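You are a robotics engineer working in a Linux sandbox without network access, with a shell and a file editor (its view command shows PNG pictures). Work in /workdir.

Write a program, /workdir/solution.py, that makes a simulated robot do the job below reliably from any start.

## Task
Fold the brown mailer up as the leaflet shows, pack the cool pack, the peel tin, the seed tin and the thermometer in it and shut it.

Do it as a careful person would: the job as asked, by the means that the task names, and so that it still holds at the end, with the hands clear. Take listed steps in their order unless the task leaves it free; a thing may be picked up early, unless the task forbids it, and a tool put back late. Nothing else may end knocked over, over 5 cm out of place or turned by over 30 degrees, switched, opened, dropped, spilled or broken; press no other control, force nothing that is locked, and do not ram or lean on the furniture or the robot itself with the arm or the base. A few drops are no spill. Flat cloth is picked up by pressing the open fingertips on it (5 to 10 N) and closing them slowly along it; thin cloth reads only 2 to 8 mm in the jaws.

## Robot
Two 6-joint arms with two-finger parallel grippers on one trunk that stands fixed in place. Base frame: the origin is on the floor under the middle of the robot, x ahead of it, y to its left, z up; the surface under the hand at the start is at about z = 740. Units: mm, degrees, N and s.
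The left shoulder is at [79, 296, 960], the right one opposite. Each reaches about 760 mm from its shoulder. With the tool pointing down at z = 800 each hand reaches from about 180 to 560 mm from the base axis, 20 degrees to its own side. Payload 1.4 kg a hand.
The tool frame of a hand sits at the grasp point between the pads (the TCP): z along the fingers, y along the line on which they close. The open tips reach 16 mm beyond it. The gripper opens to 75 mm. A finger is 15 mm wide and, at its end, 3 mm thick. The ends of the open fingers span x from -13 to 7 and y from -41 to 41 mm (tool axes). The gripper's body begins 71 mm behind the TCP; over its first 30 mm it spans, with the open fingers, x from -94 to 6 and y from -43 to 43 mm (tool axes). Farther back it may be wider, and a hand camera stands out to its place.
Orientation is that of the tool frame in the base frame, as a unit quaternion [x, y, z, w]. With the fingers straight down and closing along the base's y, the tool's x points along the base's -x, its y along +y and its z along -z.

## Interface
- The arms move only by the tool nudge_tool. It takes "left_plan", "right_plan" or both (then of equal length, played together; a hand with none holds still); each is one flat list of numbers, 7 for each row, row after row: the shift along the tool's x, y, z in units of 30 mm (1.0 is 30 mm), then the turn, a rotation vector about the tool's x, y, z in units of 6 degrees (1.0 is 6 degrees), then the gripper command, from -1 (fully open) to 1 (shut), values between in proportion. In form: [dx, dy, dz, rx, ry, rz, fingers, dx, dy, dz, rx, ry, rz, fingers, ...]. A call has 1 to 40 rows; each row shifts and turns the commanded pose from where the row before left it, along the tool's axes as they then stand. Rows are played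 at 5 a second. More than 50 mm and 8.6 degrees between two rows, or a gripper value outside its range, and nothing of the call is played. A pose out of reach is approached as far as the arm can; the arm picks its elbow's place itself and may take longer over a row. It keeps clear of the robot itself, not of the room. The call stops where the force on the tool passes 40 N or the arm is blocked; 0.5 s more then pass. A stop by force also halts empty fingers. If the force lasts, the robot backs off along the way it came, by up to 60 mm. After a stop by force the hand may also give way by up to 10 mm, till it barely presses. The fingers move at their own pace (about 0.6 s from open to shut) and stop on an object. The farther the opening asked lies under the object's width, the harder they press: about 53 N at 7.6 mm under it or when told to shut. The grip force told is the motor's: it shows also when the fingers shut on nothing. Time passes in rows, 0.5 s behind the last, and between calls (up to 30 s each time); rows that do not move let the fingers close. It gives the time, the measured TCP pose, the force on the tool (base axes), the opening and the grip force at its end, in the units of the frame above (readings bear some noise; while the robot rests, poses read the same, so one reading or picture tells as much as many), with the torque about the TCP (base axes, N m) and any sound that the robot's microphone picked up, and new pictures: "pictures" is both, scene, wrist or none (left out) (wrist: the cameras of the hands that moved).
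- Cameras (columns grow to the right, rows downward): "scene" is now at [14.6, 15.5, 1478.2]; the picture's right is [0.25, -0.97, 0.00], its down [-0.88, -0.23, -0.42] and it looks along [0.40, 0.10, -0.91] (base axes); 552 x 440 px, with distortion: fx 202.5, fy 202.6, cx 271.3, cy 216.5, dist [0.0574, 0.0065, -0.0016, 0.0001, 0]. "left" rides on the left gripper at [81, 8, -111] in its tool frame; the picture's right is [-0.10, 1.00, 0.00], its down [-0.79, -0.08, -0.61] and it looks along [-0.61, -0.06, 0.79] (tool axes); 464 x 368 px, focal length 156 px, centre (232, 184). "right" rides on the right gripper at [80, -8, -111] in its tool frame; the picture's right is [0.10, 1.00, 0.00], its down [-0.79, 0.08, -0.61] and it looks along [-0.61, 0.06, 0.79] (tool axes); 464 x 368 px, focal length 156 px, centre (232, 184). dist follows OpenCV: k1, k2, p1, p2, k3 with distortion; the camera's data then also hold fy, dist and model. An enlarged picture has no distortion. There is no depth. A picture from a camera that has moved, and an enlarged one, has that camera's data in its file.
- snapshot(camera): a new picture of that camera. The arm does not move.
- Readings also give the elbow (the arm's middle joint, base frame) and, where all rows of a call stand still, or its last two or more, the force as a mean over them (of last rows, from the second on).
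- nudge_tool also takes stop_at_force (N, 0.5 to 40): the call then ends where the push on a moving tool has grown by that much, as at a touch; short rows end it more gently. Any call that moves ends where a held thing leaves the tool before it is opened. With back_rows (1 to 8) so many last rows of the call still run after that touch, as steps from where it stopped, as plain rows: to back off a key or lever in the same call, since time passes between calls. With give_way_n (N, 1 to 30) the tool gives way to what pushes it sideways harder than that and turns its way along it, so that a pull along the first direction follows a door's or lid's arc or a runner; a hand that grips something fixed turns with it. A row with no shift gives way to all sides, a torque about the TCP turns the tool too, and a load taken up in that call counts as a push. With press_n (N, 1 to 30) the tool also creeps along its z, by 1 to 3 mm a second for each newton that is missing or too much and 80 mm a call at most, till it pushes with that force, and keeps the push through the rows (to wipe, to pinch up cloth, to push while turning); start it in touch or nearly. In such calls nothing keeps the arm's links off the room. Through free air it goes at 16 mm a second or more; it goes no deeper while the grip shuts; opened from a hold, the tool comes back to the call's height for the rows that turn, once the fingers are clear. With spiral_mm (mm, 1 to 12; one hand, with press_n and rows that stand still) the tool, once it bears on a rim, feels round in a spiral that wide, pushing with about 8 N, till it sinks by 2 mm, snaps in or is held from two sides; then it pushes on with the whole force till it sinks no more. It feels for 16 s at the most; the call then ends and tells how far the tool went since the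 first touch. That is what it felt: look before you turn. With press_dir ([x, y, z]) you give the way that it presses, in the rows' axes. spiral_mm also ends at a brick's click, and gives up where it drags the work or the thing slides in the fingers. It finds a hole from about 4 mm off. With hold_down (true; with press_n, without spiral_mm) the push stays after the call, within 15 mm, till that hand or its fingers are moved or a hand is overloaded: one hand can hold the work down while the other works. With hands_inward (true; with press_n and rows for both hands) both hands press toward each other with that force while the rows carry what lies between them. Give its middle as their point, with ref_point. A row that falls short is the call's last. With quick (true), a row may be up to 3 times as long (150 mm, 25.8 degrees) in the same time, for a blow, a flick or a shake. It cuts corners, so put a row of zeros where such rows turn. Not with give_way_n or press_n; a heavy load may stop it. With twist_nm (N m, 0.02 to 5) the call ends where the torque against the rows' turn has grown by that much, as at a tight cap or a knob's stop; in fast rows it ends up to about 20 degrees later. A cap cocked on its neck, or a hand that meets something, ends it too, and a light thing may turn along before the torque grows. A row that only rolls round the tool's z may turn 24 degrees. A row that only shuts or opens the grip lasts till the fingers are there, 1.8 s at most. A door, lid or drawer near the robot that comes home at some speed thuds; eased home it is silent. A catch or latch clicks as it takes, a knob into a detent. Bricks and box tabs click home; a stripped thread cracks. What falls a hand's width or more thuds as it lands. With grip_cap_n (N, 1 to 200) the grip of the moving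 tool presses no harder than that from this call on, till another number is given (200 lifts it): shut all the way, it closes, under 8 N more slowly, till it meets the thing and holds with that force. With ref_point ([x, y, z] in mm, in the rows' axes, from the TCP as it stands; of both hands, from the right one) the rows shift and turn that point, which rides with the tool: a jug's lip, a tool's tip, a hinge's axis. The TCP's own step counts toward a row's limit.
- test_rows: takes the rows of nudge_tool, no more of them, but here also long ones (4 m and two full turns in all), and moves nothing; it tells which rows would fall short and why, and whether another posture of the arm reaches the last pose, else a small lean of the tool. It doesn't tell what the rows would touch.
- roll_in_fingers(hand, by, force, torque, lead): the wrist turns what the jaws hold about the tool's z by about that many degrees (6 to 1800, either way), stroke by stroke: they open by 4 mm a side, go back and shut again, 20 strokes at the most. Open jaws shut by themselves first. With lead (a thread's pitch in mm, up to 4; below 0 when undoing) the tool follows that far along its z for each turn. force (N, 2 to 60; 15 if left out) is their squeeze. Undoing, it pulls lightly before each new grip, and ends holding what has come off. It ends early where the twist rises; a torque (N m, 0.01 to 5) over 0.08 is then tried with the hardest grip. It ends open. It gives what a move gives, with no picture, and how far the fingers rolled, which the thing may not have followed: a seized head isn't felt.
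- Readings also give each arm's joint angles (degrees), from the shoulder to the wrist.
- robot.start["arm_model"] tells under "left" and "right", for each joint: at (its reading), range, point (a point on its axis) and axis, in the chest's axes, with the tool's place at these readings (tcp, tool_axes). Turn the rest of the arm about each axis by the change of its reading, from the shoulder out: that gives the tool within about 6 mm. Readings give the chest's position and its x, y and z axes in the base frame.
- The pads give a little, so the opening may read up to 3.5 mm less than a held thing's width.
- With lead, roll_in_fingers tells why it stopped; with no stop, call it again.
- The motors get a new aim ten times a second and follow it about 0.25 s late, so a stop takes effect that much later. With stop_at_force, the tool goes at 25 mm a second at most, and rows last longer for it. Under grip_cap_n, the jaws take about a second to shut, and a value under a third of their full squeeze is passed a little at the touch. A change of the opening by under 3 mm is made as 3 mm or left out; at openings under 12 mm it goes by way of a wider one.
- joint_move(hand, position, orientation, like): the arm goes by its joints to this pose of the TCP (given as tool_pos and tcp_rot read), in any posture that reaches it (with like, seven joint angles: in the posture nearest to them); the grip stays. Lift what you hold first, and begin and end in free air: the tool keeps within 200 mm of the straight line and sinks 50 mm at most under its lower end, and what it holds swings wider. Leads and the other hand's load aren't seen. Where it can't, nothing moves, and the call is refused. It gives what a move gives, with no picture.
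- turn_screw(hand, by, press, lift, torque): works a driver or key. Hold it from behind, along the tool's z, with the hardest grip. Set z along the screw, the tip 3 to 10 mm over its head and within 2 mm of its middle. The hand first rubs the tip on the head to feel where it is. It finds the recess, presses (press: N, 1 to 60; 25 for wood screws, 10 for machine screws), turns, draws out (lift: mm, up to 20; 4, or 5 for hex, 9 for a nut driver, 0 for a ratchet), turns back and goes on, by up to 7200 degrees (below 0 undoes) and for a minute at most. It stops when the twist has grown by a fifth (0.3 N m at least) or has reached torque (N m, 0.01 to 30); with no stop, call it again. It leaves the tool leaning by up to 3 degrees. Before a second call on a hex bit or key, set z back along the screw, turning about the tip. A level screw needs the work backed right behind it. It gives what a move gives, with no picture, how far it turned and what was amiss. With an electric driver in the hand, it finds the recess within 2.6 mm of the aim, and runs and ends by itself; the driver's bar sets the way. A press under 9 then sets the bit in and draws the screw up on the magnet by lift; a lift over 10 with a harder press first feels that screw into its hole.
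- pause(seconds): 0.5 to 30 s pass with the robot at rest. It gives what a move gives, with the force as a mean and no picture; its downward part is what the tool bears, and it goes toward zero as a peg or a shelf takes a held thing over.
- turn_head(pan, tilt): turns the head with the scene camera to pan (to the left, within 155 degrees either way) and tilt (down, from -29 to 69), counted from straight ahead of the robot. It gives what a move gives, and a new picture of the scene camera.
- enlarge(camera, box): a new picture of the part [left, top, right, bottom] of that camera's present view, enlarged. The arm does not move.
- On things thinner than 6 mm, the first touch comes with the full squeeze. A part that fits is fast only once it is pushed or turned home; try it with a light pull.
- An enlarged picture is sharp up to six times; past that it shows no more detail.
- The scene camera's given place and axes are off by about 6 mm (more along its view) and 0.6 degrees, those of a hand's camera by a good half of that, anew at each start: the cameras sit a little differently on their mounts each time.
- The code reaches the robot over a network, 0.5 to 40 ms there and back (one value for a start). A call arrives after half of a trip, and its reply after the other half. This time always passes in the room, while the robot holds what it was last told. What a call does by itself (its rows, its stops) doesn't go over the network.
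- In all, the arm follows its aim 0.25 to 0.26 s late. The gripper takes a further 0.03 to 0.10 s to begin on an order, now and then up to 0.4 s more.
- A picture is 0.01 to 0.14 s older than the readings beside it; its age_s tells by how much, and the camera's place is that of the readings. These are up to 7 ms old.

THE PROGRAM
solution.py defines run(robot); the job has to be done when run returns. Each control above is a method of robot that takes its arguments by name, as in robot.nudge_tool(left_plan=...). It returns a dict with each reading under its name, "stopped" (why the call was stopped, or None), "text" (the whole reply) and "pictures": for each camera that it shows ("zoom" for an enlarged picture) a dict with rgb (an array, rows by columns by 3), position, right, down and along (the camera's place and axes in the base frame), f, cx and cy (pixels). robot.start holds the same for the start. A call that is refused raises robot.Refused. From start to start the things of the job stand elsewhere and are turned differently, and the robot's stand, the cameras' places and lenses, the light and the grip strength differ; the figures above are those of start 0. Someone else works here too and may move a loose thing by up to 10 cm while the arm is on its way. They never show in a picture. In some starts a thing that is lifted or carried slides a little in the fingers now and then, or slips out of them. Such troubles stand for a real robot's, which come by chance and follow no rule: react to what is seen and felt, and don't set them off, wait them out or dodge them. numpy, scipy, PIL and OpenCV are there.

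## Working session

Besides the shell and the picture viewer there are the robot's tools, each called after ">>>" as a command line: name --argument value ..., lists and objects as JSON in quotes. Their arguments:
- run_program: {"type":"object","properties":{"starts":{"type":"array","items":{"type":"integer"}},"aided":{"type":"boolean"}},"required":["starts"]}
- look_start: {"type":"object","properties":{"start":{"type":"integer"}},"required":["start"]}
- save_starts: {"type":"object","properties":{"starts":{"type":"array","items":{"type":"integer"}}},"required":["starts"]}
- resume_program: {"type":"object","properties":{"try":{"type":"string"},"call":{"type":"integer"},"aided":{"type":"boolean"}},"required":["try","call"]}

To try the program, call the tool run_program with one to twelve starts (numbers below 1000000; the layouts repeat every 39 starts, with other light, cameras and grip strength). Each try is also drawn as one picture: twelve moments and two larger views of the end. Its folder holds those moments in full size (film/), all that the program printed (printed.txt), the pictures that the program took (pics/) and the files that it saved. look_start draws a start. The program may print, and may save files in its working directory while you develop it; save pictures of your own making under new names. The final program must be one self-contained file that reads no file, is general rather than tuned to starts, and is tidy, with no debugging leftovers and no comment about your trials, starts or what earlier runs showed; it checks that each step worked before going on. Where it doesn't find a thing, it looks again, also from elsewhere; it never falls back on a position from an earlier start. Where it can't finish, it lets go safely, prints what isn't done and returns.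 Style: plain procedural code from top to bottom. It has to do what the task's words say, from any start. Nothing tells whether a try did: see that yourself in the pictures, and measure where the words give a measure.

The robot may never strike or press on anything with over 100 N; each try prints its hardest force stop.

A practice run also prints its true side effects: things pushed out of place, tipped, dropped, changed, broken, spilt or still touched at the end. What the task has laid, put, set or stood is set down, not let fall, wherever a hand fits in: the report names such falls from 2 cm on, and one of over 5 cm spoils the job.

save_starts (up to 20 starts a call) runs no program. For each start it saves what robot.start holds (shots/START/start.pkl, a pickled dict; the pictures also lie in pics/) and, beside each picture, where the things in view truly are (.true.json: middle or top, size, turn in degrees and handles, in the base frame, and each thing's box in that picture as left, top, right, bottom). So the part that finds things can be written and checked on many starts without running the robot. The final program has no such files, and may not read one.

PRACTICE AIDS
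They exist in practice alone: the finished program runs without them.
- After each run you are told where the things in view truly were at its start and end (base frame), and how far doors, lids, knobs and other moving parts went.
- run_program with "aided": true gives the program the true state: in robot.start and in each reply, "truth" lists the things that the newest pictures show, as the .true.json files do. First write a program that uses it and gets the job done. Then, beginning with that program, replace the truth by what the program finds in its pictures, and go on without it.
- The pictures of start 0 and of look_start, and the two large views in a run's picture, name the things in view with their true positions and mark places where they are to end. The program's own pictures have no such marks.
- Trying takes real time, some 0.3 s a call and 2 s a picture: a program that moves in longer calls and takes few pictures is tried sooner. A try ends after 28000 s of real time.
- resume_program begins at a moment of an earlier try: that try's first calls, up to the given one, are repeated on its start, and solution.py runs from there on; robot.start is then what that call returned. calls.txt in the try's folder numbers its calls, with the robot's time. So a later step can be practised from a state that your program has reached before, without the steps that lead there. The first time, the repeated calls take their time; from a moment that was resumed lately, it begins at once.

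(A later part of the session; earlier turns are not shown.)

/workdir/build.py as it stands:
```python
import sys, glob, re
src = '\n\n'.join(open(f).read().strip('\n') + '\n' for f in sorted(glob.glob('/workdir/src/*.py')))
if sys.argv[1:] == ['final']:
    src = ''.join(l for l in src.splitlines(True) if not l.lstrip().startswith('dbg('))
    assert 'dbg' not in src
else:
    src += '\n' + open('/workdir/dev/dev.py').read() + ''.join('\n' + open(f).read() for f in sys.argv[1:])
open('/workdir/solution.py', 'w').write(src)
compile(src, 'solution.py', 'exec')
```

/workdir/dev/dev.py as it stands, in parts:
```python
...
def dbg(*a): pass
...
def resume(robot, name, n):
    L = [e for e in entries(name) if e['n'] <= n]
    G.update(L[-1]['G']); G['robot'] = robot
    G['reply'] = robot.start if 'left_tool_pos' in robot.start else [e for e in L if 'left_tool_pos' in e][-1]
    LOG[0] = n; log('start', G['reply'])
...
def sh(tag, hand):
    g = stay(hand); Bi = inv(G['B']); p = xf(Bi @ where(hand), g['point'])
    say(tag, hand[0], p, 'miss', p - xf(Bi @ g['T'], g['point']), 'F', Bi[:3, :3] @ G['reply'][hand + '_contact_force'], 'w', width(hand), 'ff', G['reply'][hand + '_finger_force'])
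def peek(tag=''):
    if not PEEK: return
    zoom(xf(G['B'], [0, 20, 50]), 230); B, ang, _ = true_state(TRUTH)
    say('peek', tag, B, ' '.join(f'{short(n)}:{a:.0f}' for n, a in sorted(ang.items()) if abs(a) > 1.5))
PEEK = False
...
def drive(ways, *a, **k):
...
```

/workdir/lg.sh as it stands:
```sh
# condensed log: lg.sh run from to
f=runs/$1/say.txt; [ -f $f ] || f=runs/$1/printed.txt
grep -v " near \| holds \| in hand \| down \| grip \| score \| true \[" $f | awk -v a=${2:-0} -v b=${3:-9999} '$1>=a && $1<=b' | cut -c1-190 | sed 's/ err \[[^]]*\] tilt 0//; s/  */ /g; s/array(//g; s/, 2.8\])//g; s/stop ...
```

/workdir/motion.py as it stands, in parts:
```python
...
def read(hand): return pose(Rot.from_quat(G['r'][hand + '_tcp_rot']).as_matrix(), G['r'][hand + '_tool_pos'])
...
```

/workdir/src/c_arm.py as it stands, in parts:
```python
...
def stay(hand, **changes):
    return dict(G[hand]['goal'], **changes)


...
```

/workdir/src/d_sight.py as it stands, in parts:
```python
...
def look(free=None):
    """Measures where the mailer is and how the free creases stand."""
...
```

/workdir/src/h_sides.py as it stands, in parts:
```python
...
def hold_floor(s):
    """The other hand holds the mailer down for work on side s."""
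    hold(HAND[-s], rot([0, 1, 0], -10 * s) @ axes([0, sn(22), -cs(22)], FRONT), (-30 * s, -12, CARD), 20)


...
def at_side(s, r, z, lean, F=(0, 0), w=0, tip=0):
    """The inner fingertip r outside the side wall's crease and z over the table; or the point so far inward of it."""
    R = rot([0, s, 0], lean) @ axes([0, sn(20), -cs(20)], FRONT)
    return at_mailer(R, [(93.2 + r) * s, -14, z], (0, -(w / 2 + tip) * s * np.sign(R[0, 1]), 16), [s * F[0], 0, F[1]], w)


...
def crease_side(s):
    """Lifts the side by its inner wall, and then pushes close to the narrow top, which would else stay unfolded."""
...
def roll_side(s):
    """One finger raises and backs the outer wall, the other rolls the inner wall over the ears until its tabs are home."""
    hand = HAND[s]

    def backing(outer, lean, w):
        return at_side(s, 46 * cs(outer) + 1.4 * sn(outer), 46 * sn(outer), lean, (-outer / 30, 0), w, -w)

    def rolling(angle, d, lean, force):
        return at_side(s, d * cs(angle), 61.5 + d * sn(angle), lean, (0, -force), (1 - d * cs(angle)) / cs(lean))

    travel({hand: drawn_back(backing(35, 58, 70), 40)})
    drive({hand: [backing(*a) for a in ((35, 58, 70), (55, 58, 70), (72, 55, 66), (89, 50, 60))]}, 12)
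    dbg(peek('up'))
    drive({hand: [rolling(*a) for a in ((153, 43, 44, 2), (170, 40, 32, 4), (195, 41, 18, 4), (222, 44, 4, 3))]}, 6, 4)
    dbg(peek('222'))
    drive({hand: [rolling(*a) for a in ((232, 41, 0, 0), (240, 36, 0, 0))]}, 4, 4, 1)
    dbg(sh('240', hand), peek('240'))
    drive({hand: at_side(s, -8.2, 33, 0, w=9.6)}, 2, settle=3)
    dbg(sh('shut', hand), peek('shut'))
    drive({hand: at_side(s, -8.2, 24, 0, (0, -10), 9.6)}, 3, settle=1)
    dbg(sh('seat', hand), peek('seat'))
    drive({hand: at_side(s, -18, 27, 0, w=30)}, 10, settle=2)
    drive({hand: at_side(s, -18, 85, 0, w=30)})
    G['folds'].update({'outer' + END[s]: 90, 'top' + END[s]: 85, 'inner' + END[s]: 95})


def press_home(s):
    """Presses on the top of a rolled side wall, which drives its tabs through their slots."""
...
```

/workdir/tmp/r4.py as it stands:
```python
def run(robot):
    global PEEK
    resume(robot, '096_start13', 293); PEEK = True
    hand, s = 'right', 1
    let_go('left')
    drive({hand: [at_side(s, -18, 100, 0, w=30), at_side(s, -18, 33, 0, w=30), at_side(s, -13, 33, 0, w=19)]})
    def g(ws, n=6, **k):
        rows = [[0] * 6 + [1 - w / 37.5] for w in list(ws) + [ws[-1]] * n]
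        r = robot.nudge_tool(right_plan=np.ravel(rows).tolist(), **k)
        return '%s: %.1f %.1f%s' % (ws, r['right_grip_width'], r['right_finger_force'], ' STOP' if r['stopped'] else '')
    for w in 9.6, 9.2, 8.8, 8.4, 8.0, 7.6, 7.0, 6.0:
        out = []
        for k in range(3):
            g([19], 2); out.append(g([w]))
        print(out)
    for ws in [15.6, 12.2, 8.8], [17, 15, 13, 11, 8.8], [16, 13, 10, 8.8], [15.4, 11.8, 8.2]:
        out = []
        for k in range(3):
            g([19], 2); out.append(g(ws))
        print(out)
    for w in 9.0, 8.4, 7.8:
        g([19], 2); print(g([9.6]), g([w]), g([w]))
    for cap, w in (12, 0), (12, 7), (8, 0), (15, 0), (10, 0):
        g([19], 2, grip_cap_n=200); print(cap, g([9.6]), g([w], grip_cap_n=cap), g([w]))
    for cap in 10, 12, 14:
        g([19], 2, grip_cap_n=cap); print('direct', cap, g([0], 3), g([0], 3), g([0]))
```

>>> resume_program --try "096_start13" --call 293 --aided false

```text
start 13: the program ran to its end; ended at 799 s after 118 calls; force stops 0; side effects: post box right side is still touched; post box right inner is still touched; picture: runs/100_start13/film.png
truly, at the start (base frame, mm): brown mailer middle [472.0, -59.0, 741.0], turned -77.0 degrees; cool pack middle [552.0, 259.0, 749.0], turned -160.0 degrees; brown mailer inside top [476.0, -58.0, 743.0], turned -77.0 degrees; peel tin middle [692.0, 362.0, 749.0], turned -152.0 degrees; seed tin middle [466.0, -368.0, 749.0], turned 3.0 degrees; thermometer middle [380.0, -319.0, 748.0], turned 174.0 degrees; brown mailer right front ear middle [415.0, -189.0, 741.0], turned to -0.0 degrees (shut 90.0, open 0.0); brown mailer front wall middle [389.0, -77.0, 741.0], turned to 0.0 degrees (shut 90.0, open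 0.0); brown mailer right outer wall middle [499.0, -178.0, 741.0], turned to -0.0 degrees (shut 90.0, open 0.0); brown mailer right wall top middle [506.0, -210.0, 741.0], turned to 0.0 degrees (shut 90.0, open 0.0); brown mailer right inner wall middle [513.0, -241.0, 741.0], turned to 0.0 degrees (shut 90.0, open 0.0); brown mailer left front ear middle [365.0, 35.0, 741.0], turned to -0.0 degrees (shut 90.0, open 0.0); brown mailer right back ear middle [579.0, -152.0, 741.0], turned to 0.0 degrees (shut 90.0, open 0.0); brown mailer back wall middle [556.0, -40.0, 741.0], turned to -0.0 degrees (shut 90.0, open 0.0); brown mailer left outer wall middle [445.0, 61.0, 741.0], turned to -0.0 degrees (shut 90.0, open 0.0); brown mailer left wall top middle [438.0, 92.0, 741.0], turned to 0.0 degrees (shut 90.0, open 0.0)
truly, at the end (base frame, mm): brown mailer middle [388.0, 11.0, 742.0], turned -88.0 degrees; cool pack middle [418.0, 410.0, 749.0], turned 177.0 degrees; brown mailer inside top [392.0, 12.0, 743.0], turned -88.0 degrees; peel tin middle [692.0, 362.0, 749.0], turned -152.0 degrees; seed tin middle [466.0, -368.0, 749.0], turned 3.0 degrees; brown mailer right front ear middle [359.0, -80.0, 770.0], turned to 89.5 degrees (shut 90.0, open 0.0); brown mailer right wall top middle [391.0, -79.0, 800.0], turned to 82.6 degrees (shut 90.0, open 0.0); brown mailer right inner wall middle [391.0, -75.0, 772.0], turned to 97.8 degrees (shut 90.0, open 0.0); brown mailer right outer wall middle [391.0, -82.0, 771.0], turned to 89.6 degrees (shut 90.0, open 0.0); brown mailer front wall middle [331.0, 10.0, 770.0], turned to 88.6 degrees (shut 90.0, open 0.0); brown mailer lid middle [471.0, 14.0, 849.0], turned to -25.3 degrees (shut 90.0, open 0.0); brown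 mailer back wall middle [445.0, 13.0, 771.0], turned to 88.5 degrees (shut 90.0, open 0.0); brown mailer right lid wing middle [475.0, -89.0, 849.0], turned to -0.5 degrees (shut 90.0, open 0.0); brown mailer left front ear middle [353.0, 103.0, 770.0], turned to 85.0 degrees (shut 90.0, open 0.0); brown mailer left lid wing middle [468.0, 117.0, 849.0], turned to 0.1 degrees (shut 90.0, open 0.0); brown mailer left back ear middle [418.0, 106.0, 770.0], turned to 82.4 degrees (shut 90.0, open 0.0)
truly, parts that move: brown mailer right front ear turns from 90 (shut) to 0 (open) degrees: -0 at the start, -0 to 90 on the way, 89.5 at the end; brown mailer front wall turns from 90 (shut) to 0 (open) degrees: 0 at the start, 0 to 88.6 on the way, 88.6 at the end; brown mailer right outer wall turns from 90 (shut) to 0 (open) degrees: -0 at the start, -0 to 90.4 on the way, 89.6 at the end; brown mailer right wall top turns from 90 (shut) to 0 (open) degrees: 0 at the start, 0 to 92.2 on the way, 82.6 at the end; brown mailer right inner wall turns from 90 (shut) to 0 (open) degrees: 0 at the start, 0 to 99.9 on the way, 97.8 at the end; brown mailer left front ear turns from 90 (shut) to 0 (open) degrees: -0 at the start, -0 to 85.7 on the way, 85 at the end; brown mailer right back ear turns from 90 (shut) to 0 (open) degrees: 0 at the start, 0 to 0 on the way, 0 at the end; brown mailer back wall turns from 90 (shut) to 0 (open) degrees: -0 at the start, -0 to 88.5 on the way, 88.5 at the end
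['[9.6]: 9.8 4.4', '[9.6]: 9.8 3.6', '[9.6]: 9.8 3.1']
['[9.2]: 9.8 5.2', '[9.2]: 9.8 3.5', '[9.2]: 9.8 2.7 STOP']
['[8.8]: 9.4 8.6', '[8.8]: 8.6 59.3 STOP', '[8.8]: 8.6 59.2 STOP']
['[8.4]: 9.0 30.4', '[8.4]: 9.4 8.6', '[8.4]: 9.0 34.5']
['[8.0]: 9.0 36.3', '[8.0]: 9.4 9.5', '[8.0]: 9.0 34.2']
['[7.6]: 9.0 36.6', '[7.6]: 9.0 36.2', '[7.6]: 9.0 36.9']
['[7.0]: 9.0 36.8', '[7.0]: 9.0 37.5', '[7.0]: 9.0 36.7']
['[6.0]: 9.0 38.4', '[6.0]: 9.0 38.0', '[6.0]: 9.0 37.9']
['[15.6, 12.2, 8.8]: 9.4 5.3', '[15.6, 12.2, 8.8]: 9.4 7.3', '[15.6, 12.2, 8.8]: 8.6 58.5 STOP']
['[17, 15, 13, 11, 8.8]: 8.6 59.1 STOP', '[17, 15, 13, 11, 8.8]: 8.6 58.7 STOP', '[17, 15, 13, 11, 8.8]: 8.6 59.7 STOP']
['[16, 13, 10, 8.8]: 8.6 58.9 STOP', '[16, 13, 10, 8.8]: 8.6 58.8 STOP', '[16, 13, 10, 8.8]: 8.6 59.2 STOP']
['[15.4, 11.8, 8.2]: 9.4 9.3', '[15.4, 11.8, 8.2]: 9.0 32.9', '[15.4, 11.8, 8.2]: 9.0 36.6']
[9.6]: 10.1 1.4 [9.0]: 8.6 58.4 [9.0]: 8.6 59.1
[9.6]: 9.8 3.1 [8.4]: 9.0 30.6 [8.4]: 9.0 31.0
[9.6]: 10.1 0.2 [7.8]: 9.0 28.7 [7.8]: 9.0 28.7
12 [9.6]: 10.1 0.8 [0]: 9.0 28.8 [0]: 9.0 28.7
12 [9.6]: 10.1 0.2 [7]: 9.0 28.7 [7]: 9.0 28.6
8 [9.6]: 10.1 0.9 [0]: 9.0 28.9 [0]: 9.0 28.6
15 [9.6]: 10.1 0.3 [0]: 9.0 28.1 [0]: 9.0 28.3
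10 [9.6]: 8.6 50.4 [0]: 9.4 12.8 [0]: 9.4 12.1
direct 10 [0]: 9.0 34.6 [0]: 9.0 34.4 [0]: 9.0 34.1
direct 12 [0]: 9.0 28.8 [0]: 9.0 29.1 [0]: 9.0 28.8
direct 14 [0]: 9.0 27.8 [0]: 9.0 28.1 [0]: 9.0 28.3
```

```bash
cd /workdir; python3 - <<'E'
f='tmp/r4.py'; s=open(f).read()
s=s[:s.index("    for w in 9.6, 9.2")]+'''
    for cap in 6, 8, 10, 12, 14:
        for k in range(3):
            g([19], 2, grip_cap_n=200); print(cap, g([16, 13, 9.6], 2), g([0], 2), g([0], 3, grip_cap_n=cap), g([0], 3))
'''
open(f,'w').write(s)
E
python3 build.py tmp/r4.py
```

```text
(no output)
```

>>> resume_program --try "096_start13" --call 293 --aided false

```text
start 13: the program ran to its end; ended at 679 s after 77 calls; force stops 0; side effects: post box right side is still touched; post box right inner is still touched; picture: runs/101_start13/film.png
truly, at the start (base frame, mm): brown mailer middle [472.0, -59.0, 741.0], turned -77.0 degrees; cool pack middle [552.0, 259.0, 749.0], turned -160.0 degrees; brown mailer inside top [476.0, -58.0, 743.0], turned -77.0 degrees; peel tin middle [692.0, 362.0, 749.0], turned -152.0 degrees; seed tin middle [466.0, -368.0, 749.0], turned 3.0 degrees; thermometer middle [380.0, -319.0, 748.0], turned 174.0 degrees; brown mailer right front ear middle [415.0, -189.0, 741.0], turned to -0.0 degrees (shut 90.0, open 0.0); brown mailer front wall middle [389.0, -77.0, 741.0], turned to 0.0 degrees (shut 90.0, open 0.0); brown mailer right outer wall middle [499.0, -178.0, 741.0], turned to -0.0 degrees (shut 90.0, open 0.0); brown mailer right wall top middle [506.0, -210.0, 741.0], turned to 0.0 degrees (shut 90.0, open 0.0); brown mailer right inner wall middle [513.0, -241.0, 741.0], turned to 0.0 degrees (shut 90.0,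 open 0.0); brown mailer left front ear middle [365.0, 35.0, 741.0], turned to -0.0 degrees (shut 90.0, open 0.0); brown mailer right back ear middle [579.0, -152.0, 741.0], turned to 0.0 degrees (shut 90.0, open 0.0); brown mailer back wall middle [556.0, -40.0, 741.0], turned to -0.0 degrees (shut 90.0, open 0.0); brown mailer left outer wall middle [445.0, 61.0, 741.0], turned to -0.0 degrees (shut 90.0, open 0.0); brown mailer left wall top middle [438.0, 92.0, 741.0], turned to 0.0 degrees (shut 90.0, open 0.0)
truly, at the end (base frame, mm): brown mailer middle [391.0, 9.0, 741.0], turned -88.0 degrees; cool pack middle [418.0, 410.0, 749.0], turned 177.0 degrees; brown mailer inside top [395.0, 9.0, 743.0], turned -88.0 degrees; peel tin middle [692.0, 362.0, 749.0], turned -152.0 degrees; seed tin middle [466.0, -368.0, 749.0], turned 3.0 degrees; brown mailer right front ear middle [361.0, -82.0, 770.0], turned to 89.5 degrees (shut 90.0, open 0.0); brown mailer right wall top middle [394.0, -81.0, 800.0], turned to 82.6 degrees (shut 90.0, open 0.0); brown mailer right inner wall middle [394.0, -78.0, 772.0], turned to 97.8 degrees (shut 90.0, open 0.0); brown mailer right outer wall middle [394.0, -85.0, 771.0], turned to 89.7 degrees (shut 90.0, open 0.0); brown mailer front wall middle [334.0, 7.0, 770.0], turned to 88.4 degrees (shut 90.0, open 0.0); brown mailer lid middle [474.0, 11.0, 848.0], turned to -25.4 degrees (shut 90.0, open 0.0); brown mailer left front ear middle [356.0, 100.0, 770.0], turned to 85.3 degrees (shut 90.0, open 0.0); brown mailer back wall middle [448.0, 10.0, 771.0], turned to 88.3 degrees (shut 90.0, open 0.0); brown mailer right lid wing middle [478.0, -92.0, 849.0], turned to -0.5 degrees (shut 90.0, open 0.0); brown mailer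 left lid wing middle [471.0, 114.0, 849.0], turned to 0.1 degrees (shut 90.0, open 0.0); brown mailer left back ear middle [421.0, 103.0, 770.0], turned to 82.7 degrees (shut 90.0, open 0.0)
truly, parts that move: brown mailer right front ear turns from 90 (shut) to 0 (open) degrees: -0 at the start, -0 to 90 on the way, 89.5 at the end; brown mailer front wall turns from 90 (shut) to 0 (open) degrees: 0 at the start, 0 to 88.4 on the way, 88.4 at the end; brown mailer right outer wall turns from 90 (shut) to 0 (open) degrees: -0 at the start, -0 to 90.4 on the way, 89.7 at the end; brown mailer right wall top turns from 90 (shut) to 0 (open) degrees: 0 at the start, 0 to 92.3 on the way, 82.6 at the end; brown mailer right inner wall turns from 90 (shut) to 0 (open) degrees: 0 at the start, 0 to 97.9 on the way, 97.8 at the end; brown mailer left front ear turns from 90 (shut) to 0 (open) degrees: -0 at the start, -0 to 85.7 on the way, 85.3 at the end; brown mailer right back ear turns from 90 (shut) to 0 (open) degrees: 0 at the start, 0 to 0 on the way, 0 at the end; brown mailer back wall turns from 90 (shut) to 0 (open) degrees: -0 at the start, -0 to 88.3 on the way, 88.3 at the end
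6 [16, 13, 9.6]: 9.8 2.9 [0]: 8.6 59.5 [0]: 9.4 9.9 [0]: 9.4 10.0
6 [16, 13, 9.6]: 9.0 27.1 [0]: 8.6 59.1 [0]: 9.4 9.9 [0]: 9.4 9.8
6 [16, 13, 9.6]: 9.8 4.5 [0]: 8.6 57.1 [0]: 9.4 9.7 [0]: 9.4 10.0
8 [16, 13, 9.6]: 9.8 4.0 [0]: 8.6 58.4 [0]: 9.4 10.1 [0]: 9.4 10.2
8 [16, 13, 9.6]: 9.8 4.3 [0]: 8.6 59.1 [0]: 9.4 10.1 [0]: 9.4 10.5
8 [16, 13, 9.6]: 9.8 2.9 [0]: 8.6 57.5 [0]: 9.4 9.8 [0]: 9.4 10.0
10 [16, 13, 9.6]: 9.8 4.3 [0]: 8.6 59.2 [0]: 9.4 12.1 [0]: 9.4 12.6
10 [16, 13, 9.6]: 10.1 2.5 [0]: 8.6 52.0 [0]: 9.4 11.8 [0]: 9.4 12.4
10 [16, 13, 9.6]: 9.8 5.6 [0]: 8.6 59.3 [0]: 9.4 12.8 [0]: 9.4 12.2
12 [16, 13, 9.6]: 9.4 6.0 [0]: 8.6 58.9 [0]: 9.4 14.9 [0]: 9.4 14.8
12 [16, 13, 9.6]: 10.1 3.0 [0]: 8.6 58.9 [0]: 9.4 15.2 [0]: 9.4 15.3
12 [16, 13, 9.6]: 10.1 2.1 [0]: 8.6 59.5 [0]: 9.4 15.2 [0]: 9.4 15.7
14 [16, 13, 9.6]: 9.8 4.4 [0]: 8.6 59.4 [0]: 9.4 15.1 [0]: 9.4 15.9
14 [16, 13, 9.6]: 10.1 2.6 [0]: 8.6 59.0 [0]: 9.4 15.2 [0]: 9.4 15.5
14 [16, 13, 9.6]: 9.0 27.5 [0]: 8.6 59.0 [0]: 9.4 15.2 [0]: 9.4 15.2
```

```bash
cd /workdir; python3 - <<'E'
f='src/h_sides.py'; s=open(f).read()
old=s[s.index("    drive({hand: at_side(s, -8.2, 33, 0, w=9.6)}, 2, settle=3)"):s.index("    drive({hand: at_side(s, -18, 85, 0, w=30)})")]
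new='''    drive({hand: at_side(s, -8.2, 36, 0, w=9.6)}, 1.5, settle=2)  # rising, for the tabs ride over the floor
    dbg(sh('shut', hand), peek('shut'))
    drive({hand: stay(hand, w=0)}, settle=2)
    drive({hand: stay(hand)}, settle=3, grip_cap_n=10)  # a light grip is only to be had by way of a hard one
    dbg(sh('cap', hand), peek('cap'))
    drive({hand: [at_side(s, -8.2, z, 0, (0, -force), tip=4.8) for z, force in ((30, 8), (27, 12), (24, 16), (21, 20))]}, 1, settle=2)
    dbg(sh('seat', hand), peek('seat'))
    drive({hand: [stay(hand, F=np.zeros(3), w=18), at_side(s, -18, 27, 0, w=30)]}, 10, settle=2, grip_cap_n=200)
'''
s=s.replace(old,new); open(f,'w').write(s)
E
sh lg.sh 091_start12 303 346;  sh lg.sh 091_start7 303 346
```

```text
309 look [392. -0. -89.] front:88 back:88 lid:-27 oR:90/90 tR:77/85 iR:100/94
309 MARK lifting the left inner wall t=635
312 pinch -3.7 l [-190.6 -14. -0.8] miss [-4.9 -4. -2.2] F [-2.5 -2.6 23.7] w 55.4 ff 8.6
316 tilted 32 48.8
322 look [393. -8. -88.] tR:77/85 iL:19/18
322 MARK folding the left side wall t=669
330 top l [-78.8 -14.1 49.9] miss [-3.8 -0.1 -4.5] F [-0.8 -2. 5.8] w 25.0 ff 2.0
335 240 l [-75.4 -14.2 31. ] miss [-0.2 -0.2 0.7] F [3. 4.5 0.9] w 19.5 ff 4.4
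336 shut l [-82.7 -13.2 32. ] miss [ 2.3 0.8 -1. ] F [ 4.3 4.8 -6.1] w 15.2 ff 33.3
337 seat l [-84.2 -15.5 26.7] miss [ 0.8 -1.5 2.7] F [-3.4 -5.6 26.4] w 14.8 ff 30.9
341 press l [-90. -18.6 60.2] miss [-1.8 -4.6 -1.8] F [-2. -0.9 26.4] w 0.0 ff 39.1
346 look [394. -8. -88.] front:89 back:89 lid:-27 tR:77/85 oL:47/48 tL:61/55 iL:43/47
346 AGAIN folding the left side wall
303 press r [ 89.1 -18.6 58.8] miss [ 0.9 -4.6 -3.2] F [ 0.6 -0.7 23.1] w 0.0 ff 42.8
310 look [395. 3. -89.] front:90 back:90 lid:-31 oR:89/90 tR:79/92 iR:98/87
310 MARK lifting the left inner wall t=608
313 pinch -3.7 l [-191. -16. -1.5] miss [-5.2 -6. -2.9] F [-1.9 -3.4 21.2] w 53.1 ff 9.6
316 tilted 32 47.4
322 look [394. 1. -90.] tR:79/92 iR:98/87 iL:17/17
322 MARK folding the left side wall t=643
330 top l [-79.3 -15.8 50.9] miss [-4.3 -1.8 -3.4] F [-0.5 -2.7 6.7] w 25.6 ff 1.5
335 240 l [-74. -13.7 31. ] miss [1.2 0.3 0.7] F [ 3.3 5.3 -2.2] w 20.5 ff 16.6
336 shut l [-82.9 -13.9 33. ] miss [2.1 0.1 0. ] F [ 4.4 5.3 -3.8] w 12.2 ff 21.7
337 seat l [-85. -15.8 26.6] miss [ 0. -1.8 2.6] F [-2.5 -6.7 27.3] w 12.2 ff 20.0
341 press l [-90.3 -18.5 59.5] miss [-2.1 -4.5 -2.5] F [-1.5 -1.6 24.6] w 0.0 ff 42.0
346 look [395. 1. -90.] front:90 back:90 lid:-29 tR:79/92 iR:98/88 oL:51/50 tL:33/55 iL:76/54
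346 AGAIN folding the left side wall
```

```bash
cd /workdir; cat > tmp/r3.py <<'E'
def run(robot):
    global PEEK
    resume(robot, '091_start12', 322); look(); PEEK = True
    s = -1
    hold_floor(s)
    crease_side(s)
    roll_side(s)
    press_home(s)
E
python3 build.py tmp/r3.py
```

```text
(no output)
```

>>> resume_program --try "091_start12" --call 322 --aided true

```text
start 12: the program ran to its end; ended at 721 s after 35 calls; force stops 0; side effects: post box is still touched; picture: runs/102_start12/film.png
truly, at the start (base frame, mm): brown mailer middle [412.0, 41.0, 741.0], turned -83.0 degrees; cool pack middle [376.0, 435.0, 749.0], turned 27.0 degrees; brown mailer inside top [416.0, 41.0, 743.0], turned -83.0 degrees; peel tin middle [421.0, 339.0, 749.0], turned -118.0 degrees; seed tin middle [645.0, -131.0, 749.0], turned -58.0 degrees; thermometer middle [468.0, -254.0, 748.0], turned 27.0 degrees; brown mailer right front ear middle [343.0, -84.0, 741.0], turned to -0.0 degrees (shut 90.0, open 0.0); brown mailer left wall top middle [392.0, 194.0, 741.0], turned to 0.0 degrees (shut 90.0, open 0.0); brown mailer left inner wall middle [388.0, 226.0, 741.0], turned to 0.0 degrees (shut 90.0, open 0.0); brown mailer left front ear middle [314.0, 144.0, 741.0], turned to -0.0 degrees (shut 90.0, open 0.0); brown mailer left outer wall middle [396.0, 162.0, 741.0], turned to -0.0 degrees (shut 90.0, open 0.0); brown mailer front wall middle [328.0, 30.0, 741.0], turned to 0.0 degrees (shut 90.0, open 0.0); brown mailer right outer wall middle [428.0, -81.0, 741.0], turned to -0.0 degrees (shut 90.0, open 0.0); brown mailer right wall top middle [432.0, -113.0, 741.0], turned to 0.0 degrees (shut 90.0, open 0.0); brown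 mailer right inner wall middle [436.0, -144.0, 741.0], turned to 0.0 degrees (shut 90.0, open 0.0); brown mailer left back ear middle [481.0, 165.0, 741.0], turned to 0.0 degrees (shut 90.0, open 0.0)
truly, at the end (base frame, mm): brown mailer middle [391.0, -5.0, 741.0], turned -87.0 degrees; cool pack middle [376.0, 435.0, 749.0], turned 27.0 degrees; brown mailer inside top [395.0, -5.0, 743.0], turned -87.0 degrees; peel tin middle [494.0, 405.0, 749.0], turned -102.0 degrees; seed tin middle [326.0, -461.0, 749.0], turned -73.0 degrees; thermometer middle [427.0, -410.0, 748.0], turned -1.0 degrees; brown mailer front wall middle [334.0, -8.0, 770.0], turned to 89.3 degrees (shut 90.0, open 0.0); brown mailer right inner wall middle [395.0, -91.0, 772.0], turned to 94.7 degrees (shut 90.0, open 0.0); brown mailer right front ear middle [363.0, -97.0, 769.0], turned to 89.5 degrees (shut 90.0, open 0.0); brown mailer right outer wall middle [395.0, -99.0, 771.0], turned to 89.5 degrees (shut 90.0, open 0.0); brown mailer left wall top middle [386.0, 85.0, 799.0], turned to 91.3 degrees (shut 90.0, open 0.0); brown mailer right wall top middle [395.0, -95.0, 800.0], turned to 84.6 degrees (shut 90.0, open 0.0); brown mailer right back ear middle [427.0, -94.0, 770.0], turned to 89.5 degrees (shut 90.0, open 0.0); brown mailer back wall middle [448.0, -2.0, 771.0], turned to 89.2 degrees (shut 90.0, open 0.0); brown mailer left inner wall middle [387.0, 81.0, 771.0], turned to 88.0 degrees (shut 90.0, open 0.0); brown mailer left outer wall middle [386.0, 88.0, 771.0], turned to 89.5 degrees (shut 90.0, open 0.0)
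truly, parts that move: brown mailer right front ear turns from 90 (shut) to 0 (open) degrees: -0 at the start, -27.9 to 145.2 on the way, 89.5 at the end; brown mailer left wall top turns from 90 (shut) to 0 (open) degrees: 0 at the start, -0.1 to 99.4 on the way, 91.3 at the end; brown mailer left inner wall turns from 90 (shut) to 0 (open) degrees: 0 at the start, 0 to 110.6 on the way, 88 at the end; brown mailer left front ear turns from 90 (shut) to 0 (open) degrees: -0 at the start, -27.9 to 151.1 on the way, 90 at the end; brown mailer left outer wall turns from 90 (shut) to 0 (open) degrees: -0 at the start, -0.7 to 90.4 on the way, 89.5 at the end; brown mailer front wall turns from 90 (shut) to 0 (open) degrees: 0 at the start, 0 to 146.9 on the way, 89.3 at the end; brown mailer right outer wall turns from 90 (shut) to 0 (open) degrees: -0 at the start, -0.2 to 90.5 on the way, 89.5 at the end; brown mailer right wall top turns from 90 (shut) to 0 (open) degrees: 0 at the start, -0.4 to 88.5 on the way, 84.6 at the end
330 peek rest [391.  -7. -88.   0.] back:88 beR:90 front:88 feR:90 iL:18 iR:94 oL:31 oR:90 tR:85
332 peek up [391.  -7. -88.   0.] beL:89 front:88 feL:89 feR:90 iL:18 iR:94 oL:89 oR:90 tL:2 tR:85
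333 top l [-78.8 -12.9  50.3] miss [-3.8  1.1 -4.1] F [-1.8 -2.3  6.1] w 25.0 ff 2.3
334 peek top [391.  -7. -88.   0.] beL:90 front:88 feL:90 feR:90 iL:34 iR:94 oL:90 oR:90 tL:99 tR:85
336 peek rest [391.  -7. -88.   0.] back:88 beR:90 front:88 feR:90 iL:18 iR:94 oL:49 oR:90 tL:51 tR:85
339 peek up [391.  -7. -88.   0.] beL:90 front:88 feL:90 feR:90 iL:18 iR:94 oL:90 oR:90 tL:51 tR:85
341 peek 222 [391.  -7. -88.   0.] beL:90 front:88 feL:90 feR:90 iL:43 iR:94 oL:90 oR:90 tL:99 tR:85
342 240 l [-75.4 -13.5  30.8] miss [-0.2  0.5  0.5] F [1.3 4.2 0.7] w 19.5 ff 4.3
343 peek 240 [391.  -7. -88.   0.] beL:89 front:88 feL:89 feR:90 iL:67 iR:94 oL:89 oR:90 tL:94 tR:85
344 shut l [-84.9 -13.3  33.6] miss [ 0.1  0.7 -2.4] F [ 5.1  7.6 -8.6] w 10.1 ff 4.9
345 peek shut [391.  -7. -88.   0.] beL:90 front:88 feL:90 feR:90 iL:108 iR:95 oL:90 oR:90 tL:70 tR:85
347 cap l [-86.3 -14.3  33.6] miss [-1.3 -0.3 -2.4] F [ 3.6  4.9 -9.4] w 9.4 ff 12.3
348 peek cap [391.  -5. -87.   0.] beL:90 front:88 feL:90 feR:90 iL:111 iR:95 oL:90 oR:90 tL:69 tR:85
349 heard click, click
349 seat l [-87.9 -14.7  13.9] miss [-2.9 -0.7 -7.1] F [-0.8  0.2 14.3] w 9.4 ff 9.9
350 peek seat [391.  -5. -87.   0.] beL:90 front:89 feL:90 feR:90 iL:98 iR:95 oL:90 oR:90 tL:82 tR:85
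355 press l [-91.  -17.1  60.3] miss [-2.8 -3.1 -3.3] F [-3.6 -2.  24.2] w 0.0 ff 40.0
356 peek press [391.  -5. -87.   0.] beL:90 front:89 feL:90 feR:90 iL:88 iR:95 oL:90 oR:90 tL:92 tR:85
```

```bash
cd /workdir; cat > tmp/r3.py <<'E'
def run(robot):
    global PEEK
    resume(robot, '095_start13', 271); PEEK = True
    roll_side(1)
    press_home(1)
E
python3 build.py tmp/r3.py; cat tmp/slides.py | head -40; sh lg.sh 091_start6 0 200 | grep -v "view\|calibrated" | head -50;  sh lg.sh 091_start10 0 200 | grep -v "view\|calibrated" | head -30
```

```text
exec(open('/workdir/nlib.py').read())
import re,sys
for d in sorted(sum([glob.glob(f'/workdir/runs/{a}_start*') for a in sys.argv[1:]],[])):
    name=d.split('/')[-1]; f=d+'/say.txt'
    try: L=open(f).read().splitlines()
    except: L=open(d+'/printed.txt').read().splitlines()
    E=entries(name); last=None
    for i,l in enumerate(L):
        m=re.match(r'(\d+) look \[([^\]]*)\]',l)
        if m: last=np.array(m[2].split(),float)
        m=re.match(r'(\d+) slide \[([^\]]*)\](.*)',l)
        if m:
            n=int(m[1]); B=np.array(m[2].split(),float)
            nx=next((re.match(r'(\d+) look \[([^\]]*)\]',k) for k in L[i:] if re.match(r'(\d+) look \[',k)),None)
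            if not nx: continue
            got=np.array(nx[2].split(),float)
            N=[e for e in E if n<e['n']<int(nx[1]) and e['kind']=='nudge_tool' and len(e['args'].get('left_plan',[]))and len(e['args'].get('right_plan',[]))]
            if len(N)<4: continue
            prev=[e for e in E if e['n']==N[2]['n']-1][0]; s=''
            at(name,N[2]['n'],E)
            for h in SIDE:
                g=stay(h); p=xf(where(h),g['point']); q=xf(g['T'],g['point']); dr=g['F'][:2]/(norm(g['F'][:2])+1e-6)
                s+=f" | {h[0]} Fz {prev[h+'_contact_force'][2]:3.0f}>{N[2][h+'_contact_force'][2]:3.0f} over {(p-q)[:2]@dr:3.0f} z {p[2]-742.8:2.0f}"
            mid=lambda P: xf(flat(*P),MIDDLE)[:2]
            print(name[4:],f"turn {wrapped(B[2]-last[2]):3.0f}/{wrapped(got[2]-last[2]):3.0f} move {(mid(B)-mid(last)).round()} err {(mid(got)-mid(B)).round()}",s)
6 look [383. 146. 96.] 
6 MARK finding out where the hands are t=7
29 look [383. 147. 96.] 
32 look [387. 148. 97.] 
38 MARK moving the peel tin aside t=59
39 MARK moving the cool pack aside t=59
52 look [387. 148. 97.] 
56 MARK moving the seed tin aside t=88
69 look [387. 149. 97.] 
73 MARK moving the thermometer aside t=114
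86 look [387. 148. 97.] 
87 MARK sliding the blank into place t=137
87 slide [377.6 40.3 155.1] {'left': [118. , -85. , 'right': [-118. , 85. }
93 look [365. 54. 142.] 
93 AGAIN sliding the blank into place
93 slide [ 343.8 58.7 -172. ] {'left': [ 50. , -90. , 'right': [-108. , 180. }
99 look [306. 46. 157.] 
99 AGAIN sliding the blank into place
99 slide [ 348.4 60.3 -172. ] {'left': [ 50. , -90. , 'right': [-108. , 180. }
105 look [311. 40. 161.] 
105 AGAIN sliding the blank into place
105 slide [ 347.5 61.1 -172. ] {'left': [ 50. , -90. , 'right': [-108. , 180. }
111 look [314. 42. 165.] 
111 AGAIN sliding the blank into place
111 slide [ 346.8 61. -172. ] {'left': [ 50. , -90. , 'right': [-45. , 250. }
117 look [318. 42. 166.] 
117 AGAIN sliding the blank into place
117 slide [ 346.3 61.1 -172. ] {'left': [ 50. , -90. , 'right': [-45. , 250. }
123 look [320. 44. 168.] 
123 AGAIN sliding the blank into place
123 slide [ 345.9 60.9 -172. ] {'left': [ 50. , -90. , 'right': [-45. , 250. }
129 look [323. 46. 170.] 
129 AGAIN sliding the blank into place
129 slide [ 345.5 60.7 -172. ] {'left': [ 50. , -90. , 'right': [-45. , 250. }
135 look [325. 47. 172.] 
6 look [449. 125. -84.] 
6 MARK finding out where the hands are t=6
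19 TILTED right 2
29 look [449. 124. -84.] 
32 look [449. 134. -84.] 
38 MARK moving the cool pack aside t=60
39 MARK moving the peel tin aside t=60
40 MARK moving the seed tin aside t=60
53 look [449. 135. -84.] 
57 MARK moving the thermometer aside t=90
70 look [449. 135. -84.] 
74 MARK sliding the blank into place t=116
74 slide [301.1 -35.3 -69.3] {'left': [-118. , 85. , 'right': [190. , -33. }
80 look [312. -12. -71.] 
80 AGAIN sliding the blank into place
80 slide [357.5 -59.1 -13.2] {'left': [-45. , 250. , 'right': [190. , -33. }
80 TILTED left 2
81 TILTED left 2
81 TILTED left 2
81 TILTED left 2
83 TILTED left 2
84 TILTED right 2
86 heard thud, thud
87 COVER -0.53
90 COVER -0.27
93 COVER -0.35
96 COVER -0.39
```

>>> resume_program --try "095_start13" --call 271 --aided true

```text
start 13: the program ran to its end; ended at 573 s after 20 calls; force stops 0; side effects: post box is still touched; picture: runs/103_start13/film.png
truly, at the start (base frame, mm): brown mailer middle [472.0, -59.0, 741.0], turned -77.0 degrees; cool pack middle [552.0, 259.0, 749.0], turned -160.0 degrees; brown mailer inside top [476.0, -58.0, 743.0], turned -77.0 degrees; peel tin middle [692.0, 362.0, 749.0], turned -152.0 degrees; seed tin middle [466.0, -368.0, 749.0], turned 3.0 degrees; thermometer middle [380.0, -319.0, 748.0], turned 174.0 degrees; brown mailer right front ear middle [415.0, -189.0, 741.0], turned to -0.0 degrees (shut 90.0, open 0.0); brown mailer front wall middle [389.0, -77.0, 741.0], turned to 0.0 degrees (shut 90.0, open 0.0); brown mailer right outer wall middle [499.0, -178.0, 741.0], turned to -0.0 degrees (shut 90.0, open 0.0); brown mailer right wall top middle [506.0, -210.0, 741.0], turned to 0.0 degrees (shut 90.0, open 0.0);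 brown mailer right inner wall middle [513.0, -241.0, 741.0], turned to 0.0 degrees (shut 90.0, open 0.0); brown mailer left front ear middle [365.0, 35.0, 741.0], turned to -0.0 degrees (shut 90.0, open 0.0); brown mailer right back ear middle [579.0, -152.0, 741.0], turned to 0.0 degrees (shut 90.0, open 0.0); brown mailer back wall middle [556.0, -40.0, 741.0], turned to -0.0 degrees (shut 90.0, open 0.0); brown mailer left outer wall middle [445.0, 61.0, 741.0], turned to -0.0 degrees (shut 90.0, open 0.0); brown mailer left wall top middle [438.0, 92.0, 741.0], turned to 0.0 degrees (shut 90.0, open 0.0)
truly, at the end (base frame, mm): brown mailer middle [388.0, 7.0, 741.0], turned -89.0 degrees; brown mailer inside top [392.0, 7.0, 743.0], turned -89.0 degrees; peel tin middle [692.0, 362.0, 749.0], turned -152.0 degrees; seed tin middle [466.0, -368.0, 749.0], turned 3.0 degrees; thermometer middle [367.0, -411.0, 748.0], turned -179.0 degrees; brown mailer front wall middle [331.0, 6.0, 770.0], turned to 88.0 degrees (shut 90.0, open 0.0); brown mailer left front ear middle [353.0, 98.0, 770.0], turned to 85.7 degrees (shut 90.0, open 0.0); brown mailer right wall top middle [390.0, -83.0, 800.0], turned to 85.7 degrees (shut 90.0, open 0.0); brown mailer left back ear middle [419.0, 101.0, 770.0], turned to 83.1 degrees (shut 90.0, open 0.0); brown mailer back wall middle [446.0, 8.0, 771.0], turned to 87.5 degrees (shut 90.0, open 0.0); brown mailer left outer wall middle [385.0, 129.0, 742.0], turned to 0.4 degrees (shut 90.0, open 0.0); brown mailer right inner wall middle [390.0, -79.0, 772.0], turned to 93.6 degrees (shut 90.0, open 0.0); brown mailer right front ear middle [358.0, -84.0, 770.0], turned to 89.5 degrees (shut 90.0, open 0.0); brown mailer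 right outer wall middle [390.0, -86.0, 771.0], turned to 89.5 degrees (shut 90.0, open 0.0); brown mailer right lid wing middle [476.0, -94.0, 849.0], turned to -0.6 degrees (shut 90.0, open 0.0); brown mailer right back ear middle [423.0, -82.0, 770.0], turned to 89.5 degrees (shut 90.0, open 0.0)
truly, parts that move: brown mailer right front ear turns from 90 (shut) to 0 (open) degrees: -0 at the start, -0 to 90.8 on the way, 89.5 at the end; brown mailer front wall turns from 90 (shut) to 0 (open) degrees: 0 at the start, 0 to 88 on the way, 88 at the end; brown mailer right outer wall turns from 90 (shut) to 0 (open) degrees: -0 at the start, -0 to 90.5 on the way, 89.5 at the end; brown mailer right wall top turns from 90 (shut) to 0 (open) degrees: 0 at the start, 0 to 85.7 on the way, 85.7 at the end; brown mailer right inner wall turns from 90 (shut) to 0 (open) degrees: 0 at the start, 0 to 111.5 on the way, 93.6 at the end; brown mailer left front ear turns from 90 (shut) to 0 (open) degrees: -0 at the start, -0 to 85.7 on the way, 85.7 at the end; brown mailer right back ear turns from 90 (shut) to 0 (open) degrees: 0 at the start, 0 to 93.3 on the way, 89.5 at the end; brown mailer back wall turns from 90 (shut) to 0 (open) degrees: -0 at the start, -0 to 87.5 on the way, 87.5 at the end
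274 peek up [388.   8. -89.   0.] back:81 beL:83 beR:90 front:84 feL:86 feR:91 iR:27 oR:90 tR:39
276 peek 222 [388.   8. -89.   0.] back:82 beL:83 beR:93 front:84 feL:86 feR:90 iR:71 oR:90 tR:75
277 240 r [ 76.4 -13.8  29.2] miss [ 1.2  0.2 -1.1] F [-1.8  3.5 -0.8] w 19.1 ff 1.6
278 peek 240 [388.   8. -89.   0.] back:82 beL:83 beR:89 front:84 feL:86 feR:89 iR:91 oR:89 tR:74
279 shut r [ 86.  -13.8  35.7] miss [ 1.   0.2 -0.3] F [-4.3  5.9 -5.5] w 9.8 ff 2.6
280 peek shut [388.   8. -89.   0.] back:82 beL:83 beR:90 front:84 feL:86 feR:90 iR:111 oR:90 tR:68
282 cap r [ 85.7 -14.   35.9] miss [ 0.7 -0.  -0.1] F [-3.4  4.4 -1.2] w 9.0 ff 12.5
283 peek cap [388.   7. -89.   0.] back:82 beL:83 beR:90 front:84 feL:86 feR:90 iR:112 oR:90 tR:68
284 seat r [ 87.3 -14.1  16. ] miss [ 2.3 -0.1 -5. ] F [-0.1 -0.6 16.2] w 9.4 ff 11.2
285 peek seat [388.   7. -89.   0.] back:83 beL:83 beR:90 front:84 feL:86 feR:90 iR:103 oR:90 tR:77
289 heard click, click
289 press r [ 90.5 -17.4  59.9] miss [ 2.3 -3.4 -2.1] F [ 1.  -1.8 25. ] w 0.0 ff 44.9
290 peek press [388.   7. -89.   0.] back:84 beL:83 beR:91 front:88 feL:86 feR:90 iR:95 oR:90 tR:85
```

```bash
cd /workdir; sed -i 's/settle=3, grip_cap_n=10)  # a light grip/settle=3, grip_cap_n=16)  # a light grip/; s/for z, force in ((30, 8), (27, 12), (24, 16), (21, 20))\]}, 1, settle=2)/for z, force in ((30, 8), (27, 14), (24, 19), (19, 22))]}, 1, settle=2)/' src/h_sides.py; python3 build.py tmp/r3.py; python3 tmp/slides.py 079 091 | cut -c1-170
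```

```text
start0 turn -19/-15 move [  8. -89.] err [-4. 12.]  | l Fz  11>  5 over   6 z  0 | r Fz  10> 11 over   0 z  0
start14 turn  15/  9 move [-83. 134.] err [ 25. -19.]  | l Fz  10> -2 over  19 z -1 | r Fz  11>  6 over   3 z -0
start14 turn  36/ 24 move [-20.   8.] err [13.  3.]  | l Fz   9>  5 over   8 z -2 | r Fz  12>  7 over   4 z -0
start22 turn  -0/  0 move [-41. -33.] err [6. 6.]  | l Fz  10>  8 over   6 z  0 | r Fz   9>  7 over   4 z  0
start22 turn -12/ -9 move [-49. -39.] err [13.  6.]  | l Fz  10>  8 over   0 z -0 | r Fz  12> 10 over   4 z -0
start22 turn -15/-13 move [-57. -42.] err [6. 4.]  | l Fz  11>  8 over   1 z -0 | r Fz  10> 10 over   3 z -0
start22 turn -40/-31 move [-1. -0.] err [-17.   1.]  | l Fz  10>  8 over   7 z -1 | r Fz  12> 10 over   1 z -0
start22 turn -19/-14 move [19. -1.] err [-9. -2.]  | l Fz  10>  6 over   2 z  0 | r Fz  10>  9 over   1 z -0
start5 turn -58/-45 move [18. 55.] err [-13. -10.]  | l Fz  12>  5 over  11 z -1 | r Fz  10>  4 over  -0 z  0
start5 turn -44/-17 move [12.  6.] err [-56.  10.]  | l Fz   7>  2 over  19 z -4 | r Fz   9> 12 over  -6 z  1
start5 turn -27/ -1 move [ 60. -12.] err [-61.  15.]  | l Fz   4>  1 over  23 z -2 | r Fz  16>  8 over  -1 z  0
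start5 turn -26/ -5 move [ 61. -15.] err [-48.  16.]  | l Fz  13>  2 over  20 z -4 | r Fz  12>  7 over   4 z  1
start5 turn -21/ -7 move [ 47. -16.] err [-33.  13.]  | l Fz  12>  5 over   6 z -5 | r Fz  11>  4 over   2 z  1
start5 turn -12/ -6 move [ 31. -13.] err [-15.   8.]  | l Fz  13>  9 over  -2 z -2 | r Fz  13>  8 over   0 z  0
start1 turn  15/ 12 move [-96.  13.] err [ 6. -1.]  | l Fz  10> 12 over  -5 z -1 | r Fz   6>  0 over  12 z -1
start1 turn  47/ 35 move [ 3. -1.] err [1. 4.]  | l Fz  11> 11 over   1 z -2 | r Fz  14>  7 over   2 z -1
start10 turn  15/ 13 move [-151. -155.] err [12. 22.]  | l Fz  11> 10 over  -3 z  1 | r Fz   9>  0 over  13 z -1
start11 turn  15/ 14 move [-93. -33.] err [7. 5.]  | l Fz  10>  6 over  10 z -0 | r Fz  10>  6 over   6 z -1
start11 turn  58/ 31 move [ 1. -2.] err [21. 20.]  | l Fz  10> -3 over  18 z -1 | r Fz  11>  8 over   4 z -0
start11 turn  33/ 25 move [-24. -21.] err [3. 9.]  | l Fz   7>  7 over   4 z  0 | r Fz  10>  8 over   7 z -1
start12 turn  15/ 13 move [-138.  -52.] err [20. 14.]  | l Fz  12> 11 over  -3 z  1 | r Fz   7>  6 over   6 z -1
start12 turn  58/ 32 move [ -8. -11.] err [-53.  17.]  | l Fz  11>  2 over   3 z -0 | r Fz   7>  5 over  14 z -3
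start12 turn  46/ 34 move [ 59. -18.] err [-21.   3.]  | l Fz  12>  4 over   1 z -0 | r Fz  13>  6 over  -2 z -4
start13 turn  12/  3 move [-88.  29.] err [ 56. -18.]  | l Fz  12>  1 over -68 z  0 | r Fz   8>  2 over -27 z -0
start13 turn  15/ 12 move [-140.   46.] err [14. -1.]  | l Fz  11>  8 over   3 z -1 | r Fz   9>  7 over   6 z -1
start13 turn  58/ 44 move [-2. -4.] err [-31.   4.]  | l Fz  10>  2 over   8 z -1 | r Fz   8>  8 over   6 z  0
start13 turn  27/ 20 move [35. -4.] err [-19.   1.]  | l Fz   9>  9 over   3 z -1 | r Fz   8>  6 over   5 z -1
start2 turn  58/ 51 move [   4. -119.] err [-9. 11.]  | l Fz   9>  4 over   3 z  0 | r Fz  13>  4 over   7 z -2
start2 turn  45/ 33 move [10.  0.] err [-20.   1.]  | l Fz  11> 10 over  -2 z -0 | r Fz  12>  5 over  11 z -2
start2 turn   8/  3 move [21. -1.] err [-14.  -1.]  | l Fz  13> 11 over  -2 z -1 | r Fz   9>  5 over   4 z -2
start3 turn -15/-12 move [-59. -97.] err [11. 13.]  | l Fz   8>  6 over   4 z -2 | r Fz   7> -3 over  20 z -0
start3 turn -37/-22 move [-7. -5.] err [16. -7.]  | l Fz  12>  5 over   8 z -2 | r Fz   7> -2 over  14 z -0
start3 turn -14/-10 move [-17.   8.] err [ 4. -1.]  | l Fz  10>  8 over   0 z -1 | r Fz   8>  8 over   4 z -2
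start4 turn  15/  9 move [-149.   -5.] err [39. -0.]  | l Fz  12>  3 over  11 z  0 | r Fz   8>  8 over   7 z -1
start4 turn  58/ 21 move [-28.   1.] err [-48.  11.]  | l Fz  11>  6 over   6 z -0 | r Fz   8>  5 over   4 z -4
start4 turn  58/ 43 move [ 56. -13.] err [-25.  -2.]  | l Fz   9>  4 over   1 z -0 | r Fz  12> 10 over   0 z  2
start4 turn  20/ 12 move [21.  4.] err [-21.   3.]  | l Fz  10>  7 over   5 z -0 | r Fz   8>  6 over  14 z -1
start6 turn  58/ 45 move [  25. -155.] err [-24.  21.]  | l Fz   8>  3 over   2 z  1 | r Fz  12>  5 over  10 z -3
start6 turn  46/ 15 move [24. -7.] err [-70.  -9.]  | l Fz   9>  5 over  -2 z  1 | r Fz   8>  4 over   3 z -3
start6 turn  31/  4 move [74. 10.] err [-65. -18.]  | l Fz  13>  6 over   4 z  1 | r Fz   7>  1 over   8 z -3
start6 turn  27/  4 move [64. 18.] err [-57. -18.]  | l Fz  11>  4 over   4 z  1 | r Fz   8>  2 over   8 z -3
start6 turn  23/  1 move [57. 18.] err [-52. -18.]  | l Fz  12>  3 over   3 z  1 | r Fz   7>  2 over  22 z -3
start6 turn  22/  2 move [51. 18.] err [-47. -16.]  | l Fz  12>  5 over   1 z  1 | r Fz   9>  2 over  22 z -3
start6 turn  20/  2 move [47. 16.] err [-42. -15.]  | l Fz  13>  7 over  -1 z  1 | r Fz   7>  1 over  21 z -2
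start6 turn  18/  2 move [41. 14.] err [-37. -14.]  | l Fz  11>  3 over  -2 z  1 | r Fz   7>  2 over  21 z -3
start7 turn -15/ -5 move [-89. -13.] err [35. -6.]  | l Fz   7>  7 over   5 z -2 | r Fz   9>  2 over   3 z -3
start7 turn -58/-48 move [-29.   8.] err [ 1. -6.]  | l Fz   8>  4 over  10 z -1 | r Fz   9>  4 over   5 z -0
start7 turn -42/-28 move [2. 6.] err [-12.  -8.]  | l Fz   9>  4 over  12 z -1 | r Fz  10>  8 over   2 z -1
start8 turn -58/-23 move [26.  8.] err [-76.   6.]  | l Fz  15>  2 over   9 z -1 | r Fz  10>  8 over  -1 z  0
start8 turn -37/ -6 move [81. -7.] err [-77.  17.]  | l Fz  12>  2 over   7 z -2 | r Fz  11>  6 over   4 z  0
start8 turn -31/ -5 move [ 76. -18.] err [-64.  19.]  | l Fz  11>  4 over   3 z -2 | r Fz  13>  4 over   5 z  0
start8 turn -26/ -7 move [ 63. -19.] err [-43.  15.]  | l Fz  10>  3 over   2 z -2 | r Fz  10>  2 over   2 z  1
start8 turn -19/ -5 move [ 41. -14.] err [-33.  12.]  | l Fz  13>  2 over   8 z -2 | r Fz  12>  8 over  -2 z  0
start8 turn -12/ -5 move [ 32. -12.] err [-16.   8.]  | l Fz  11>  8 over  -2 z  0 | r Fz  12>  7 over   2 z -0
start9 turn -15/-12 move [-103.   42.] err [11. -6.]  | l Fz   9>  4 over   8 z -1 | r Fz  12>  9 over   2 z -1
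start9 turn -41/-31 move [-2.  3.] err [-11.   3.]  | l Fz  11>  4 over  13 z -1 | r Fz  10>  5 over   3 z -1
```

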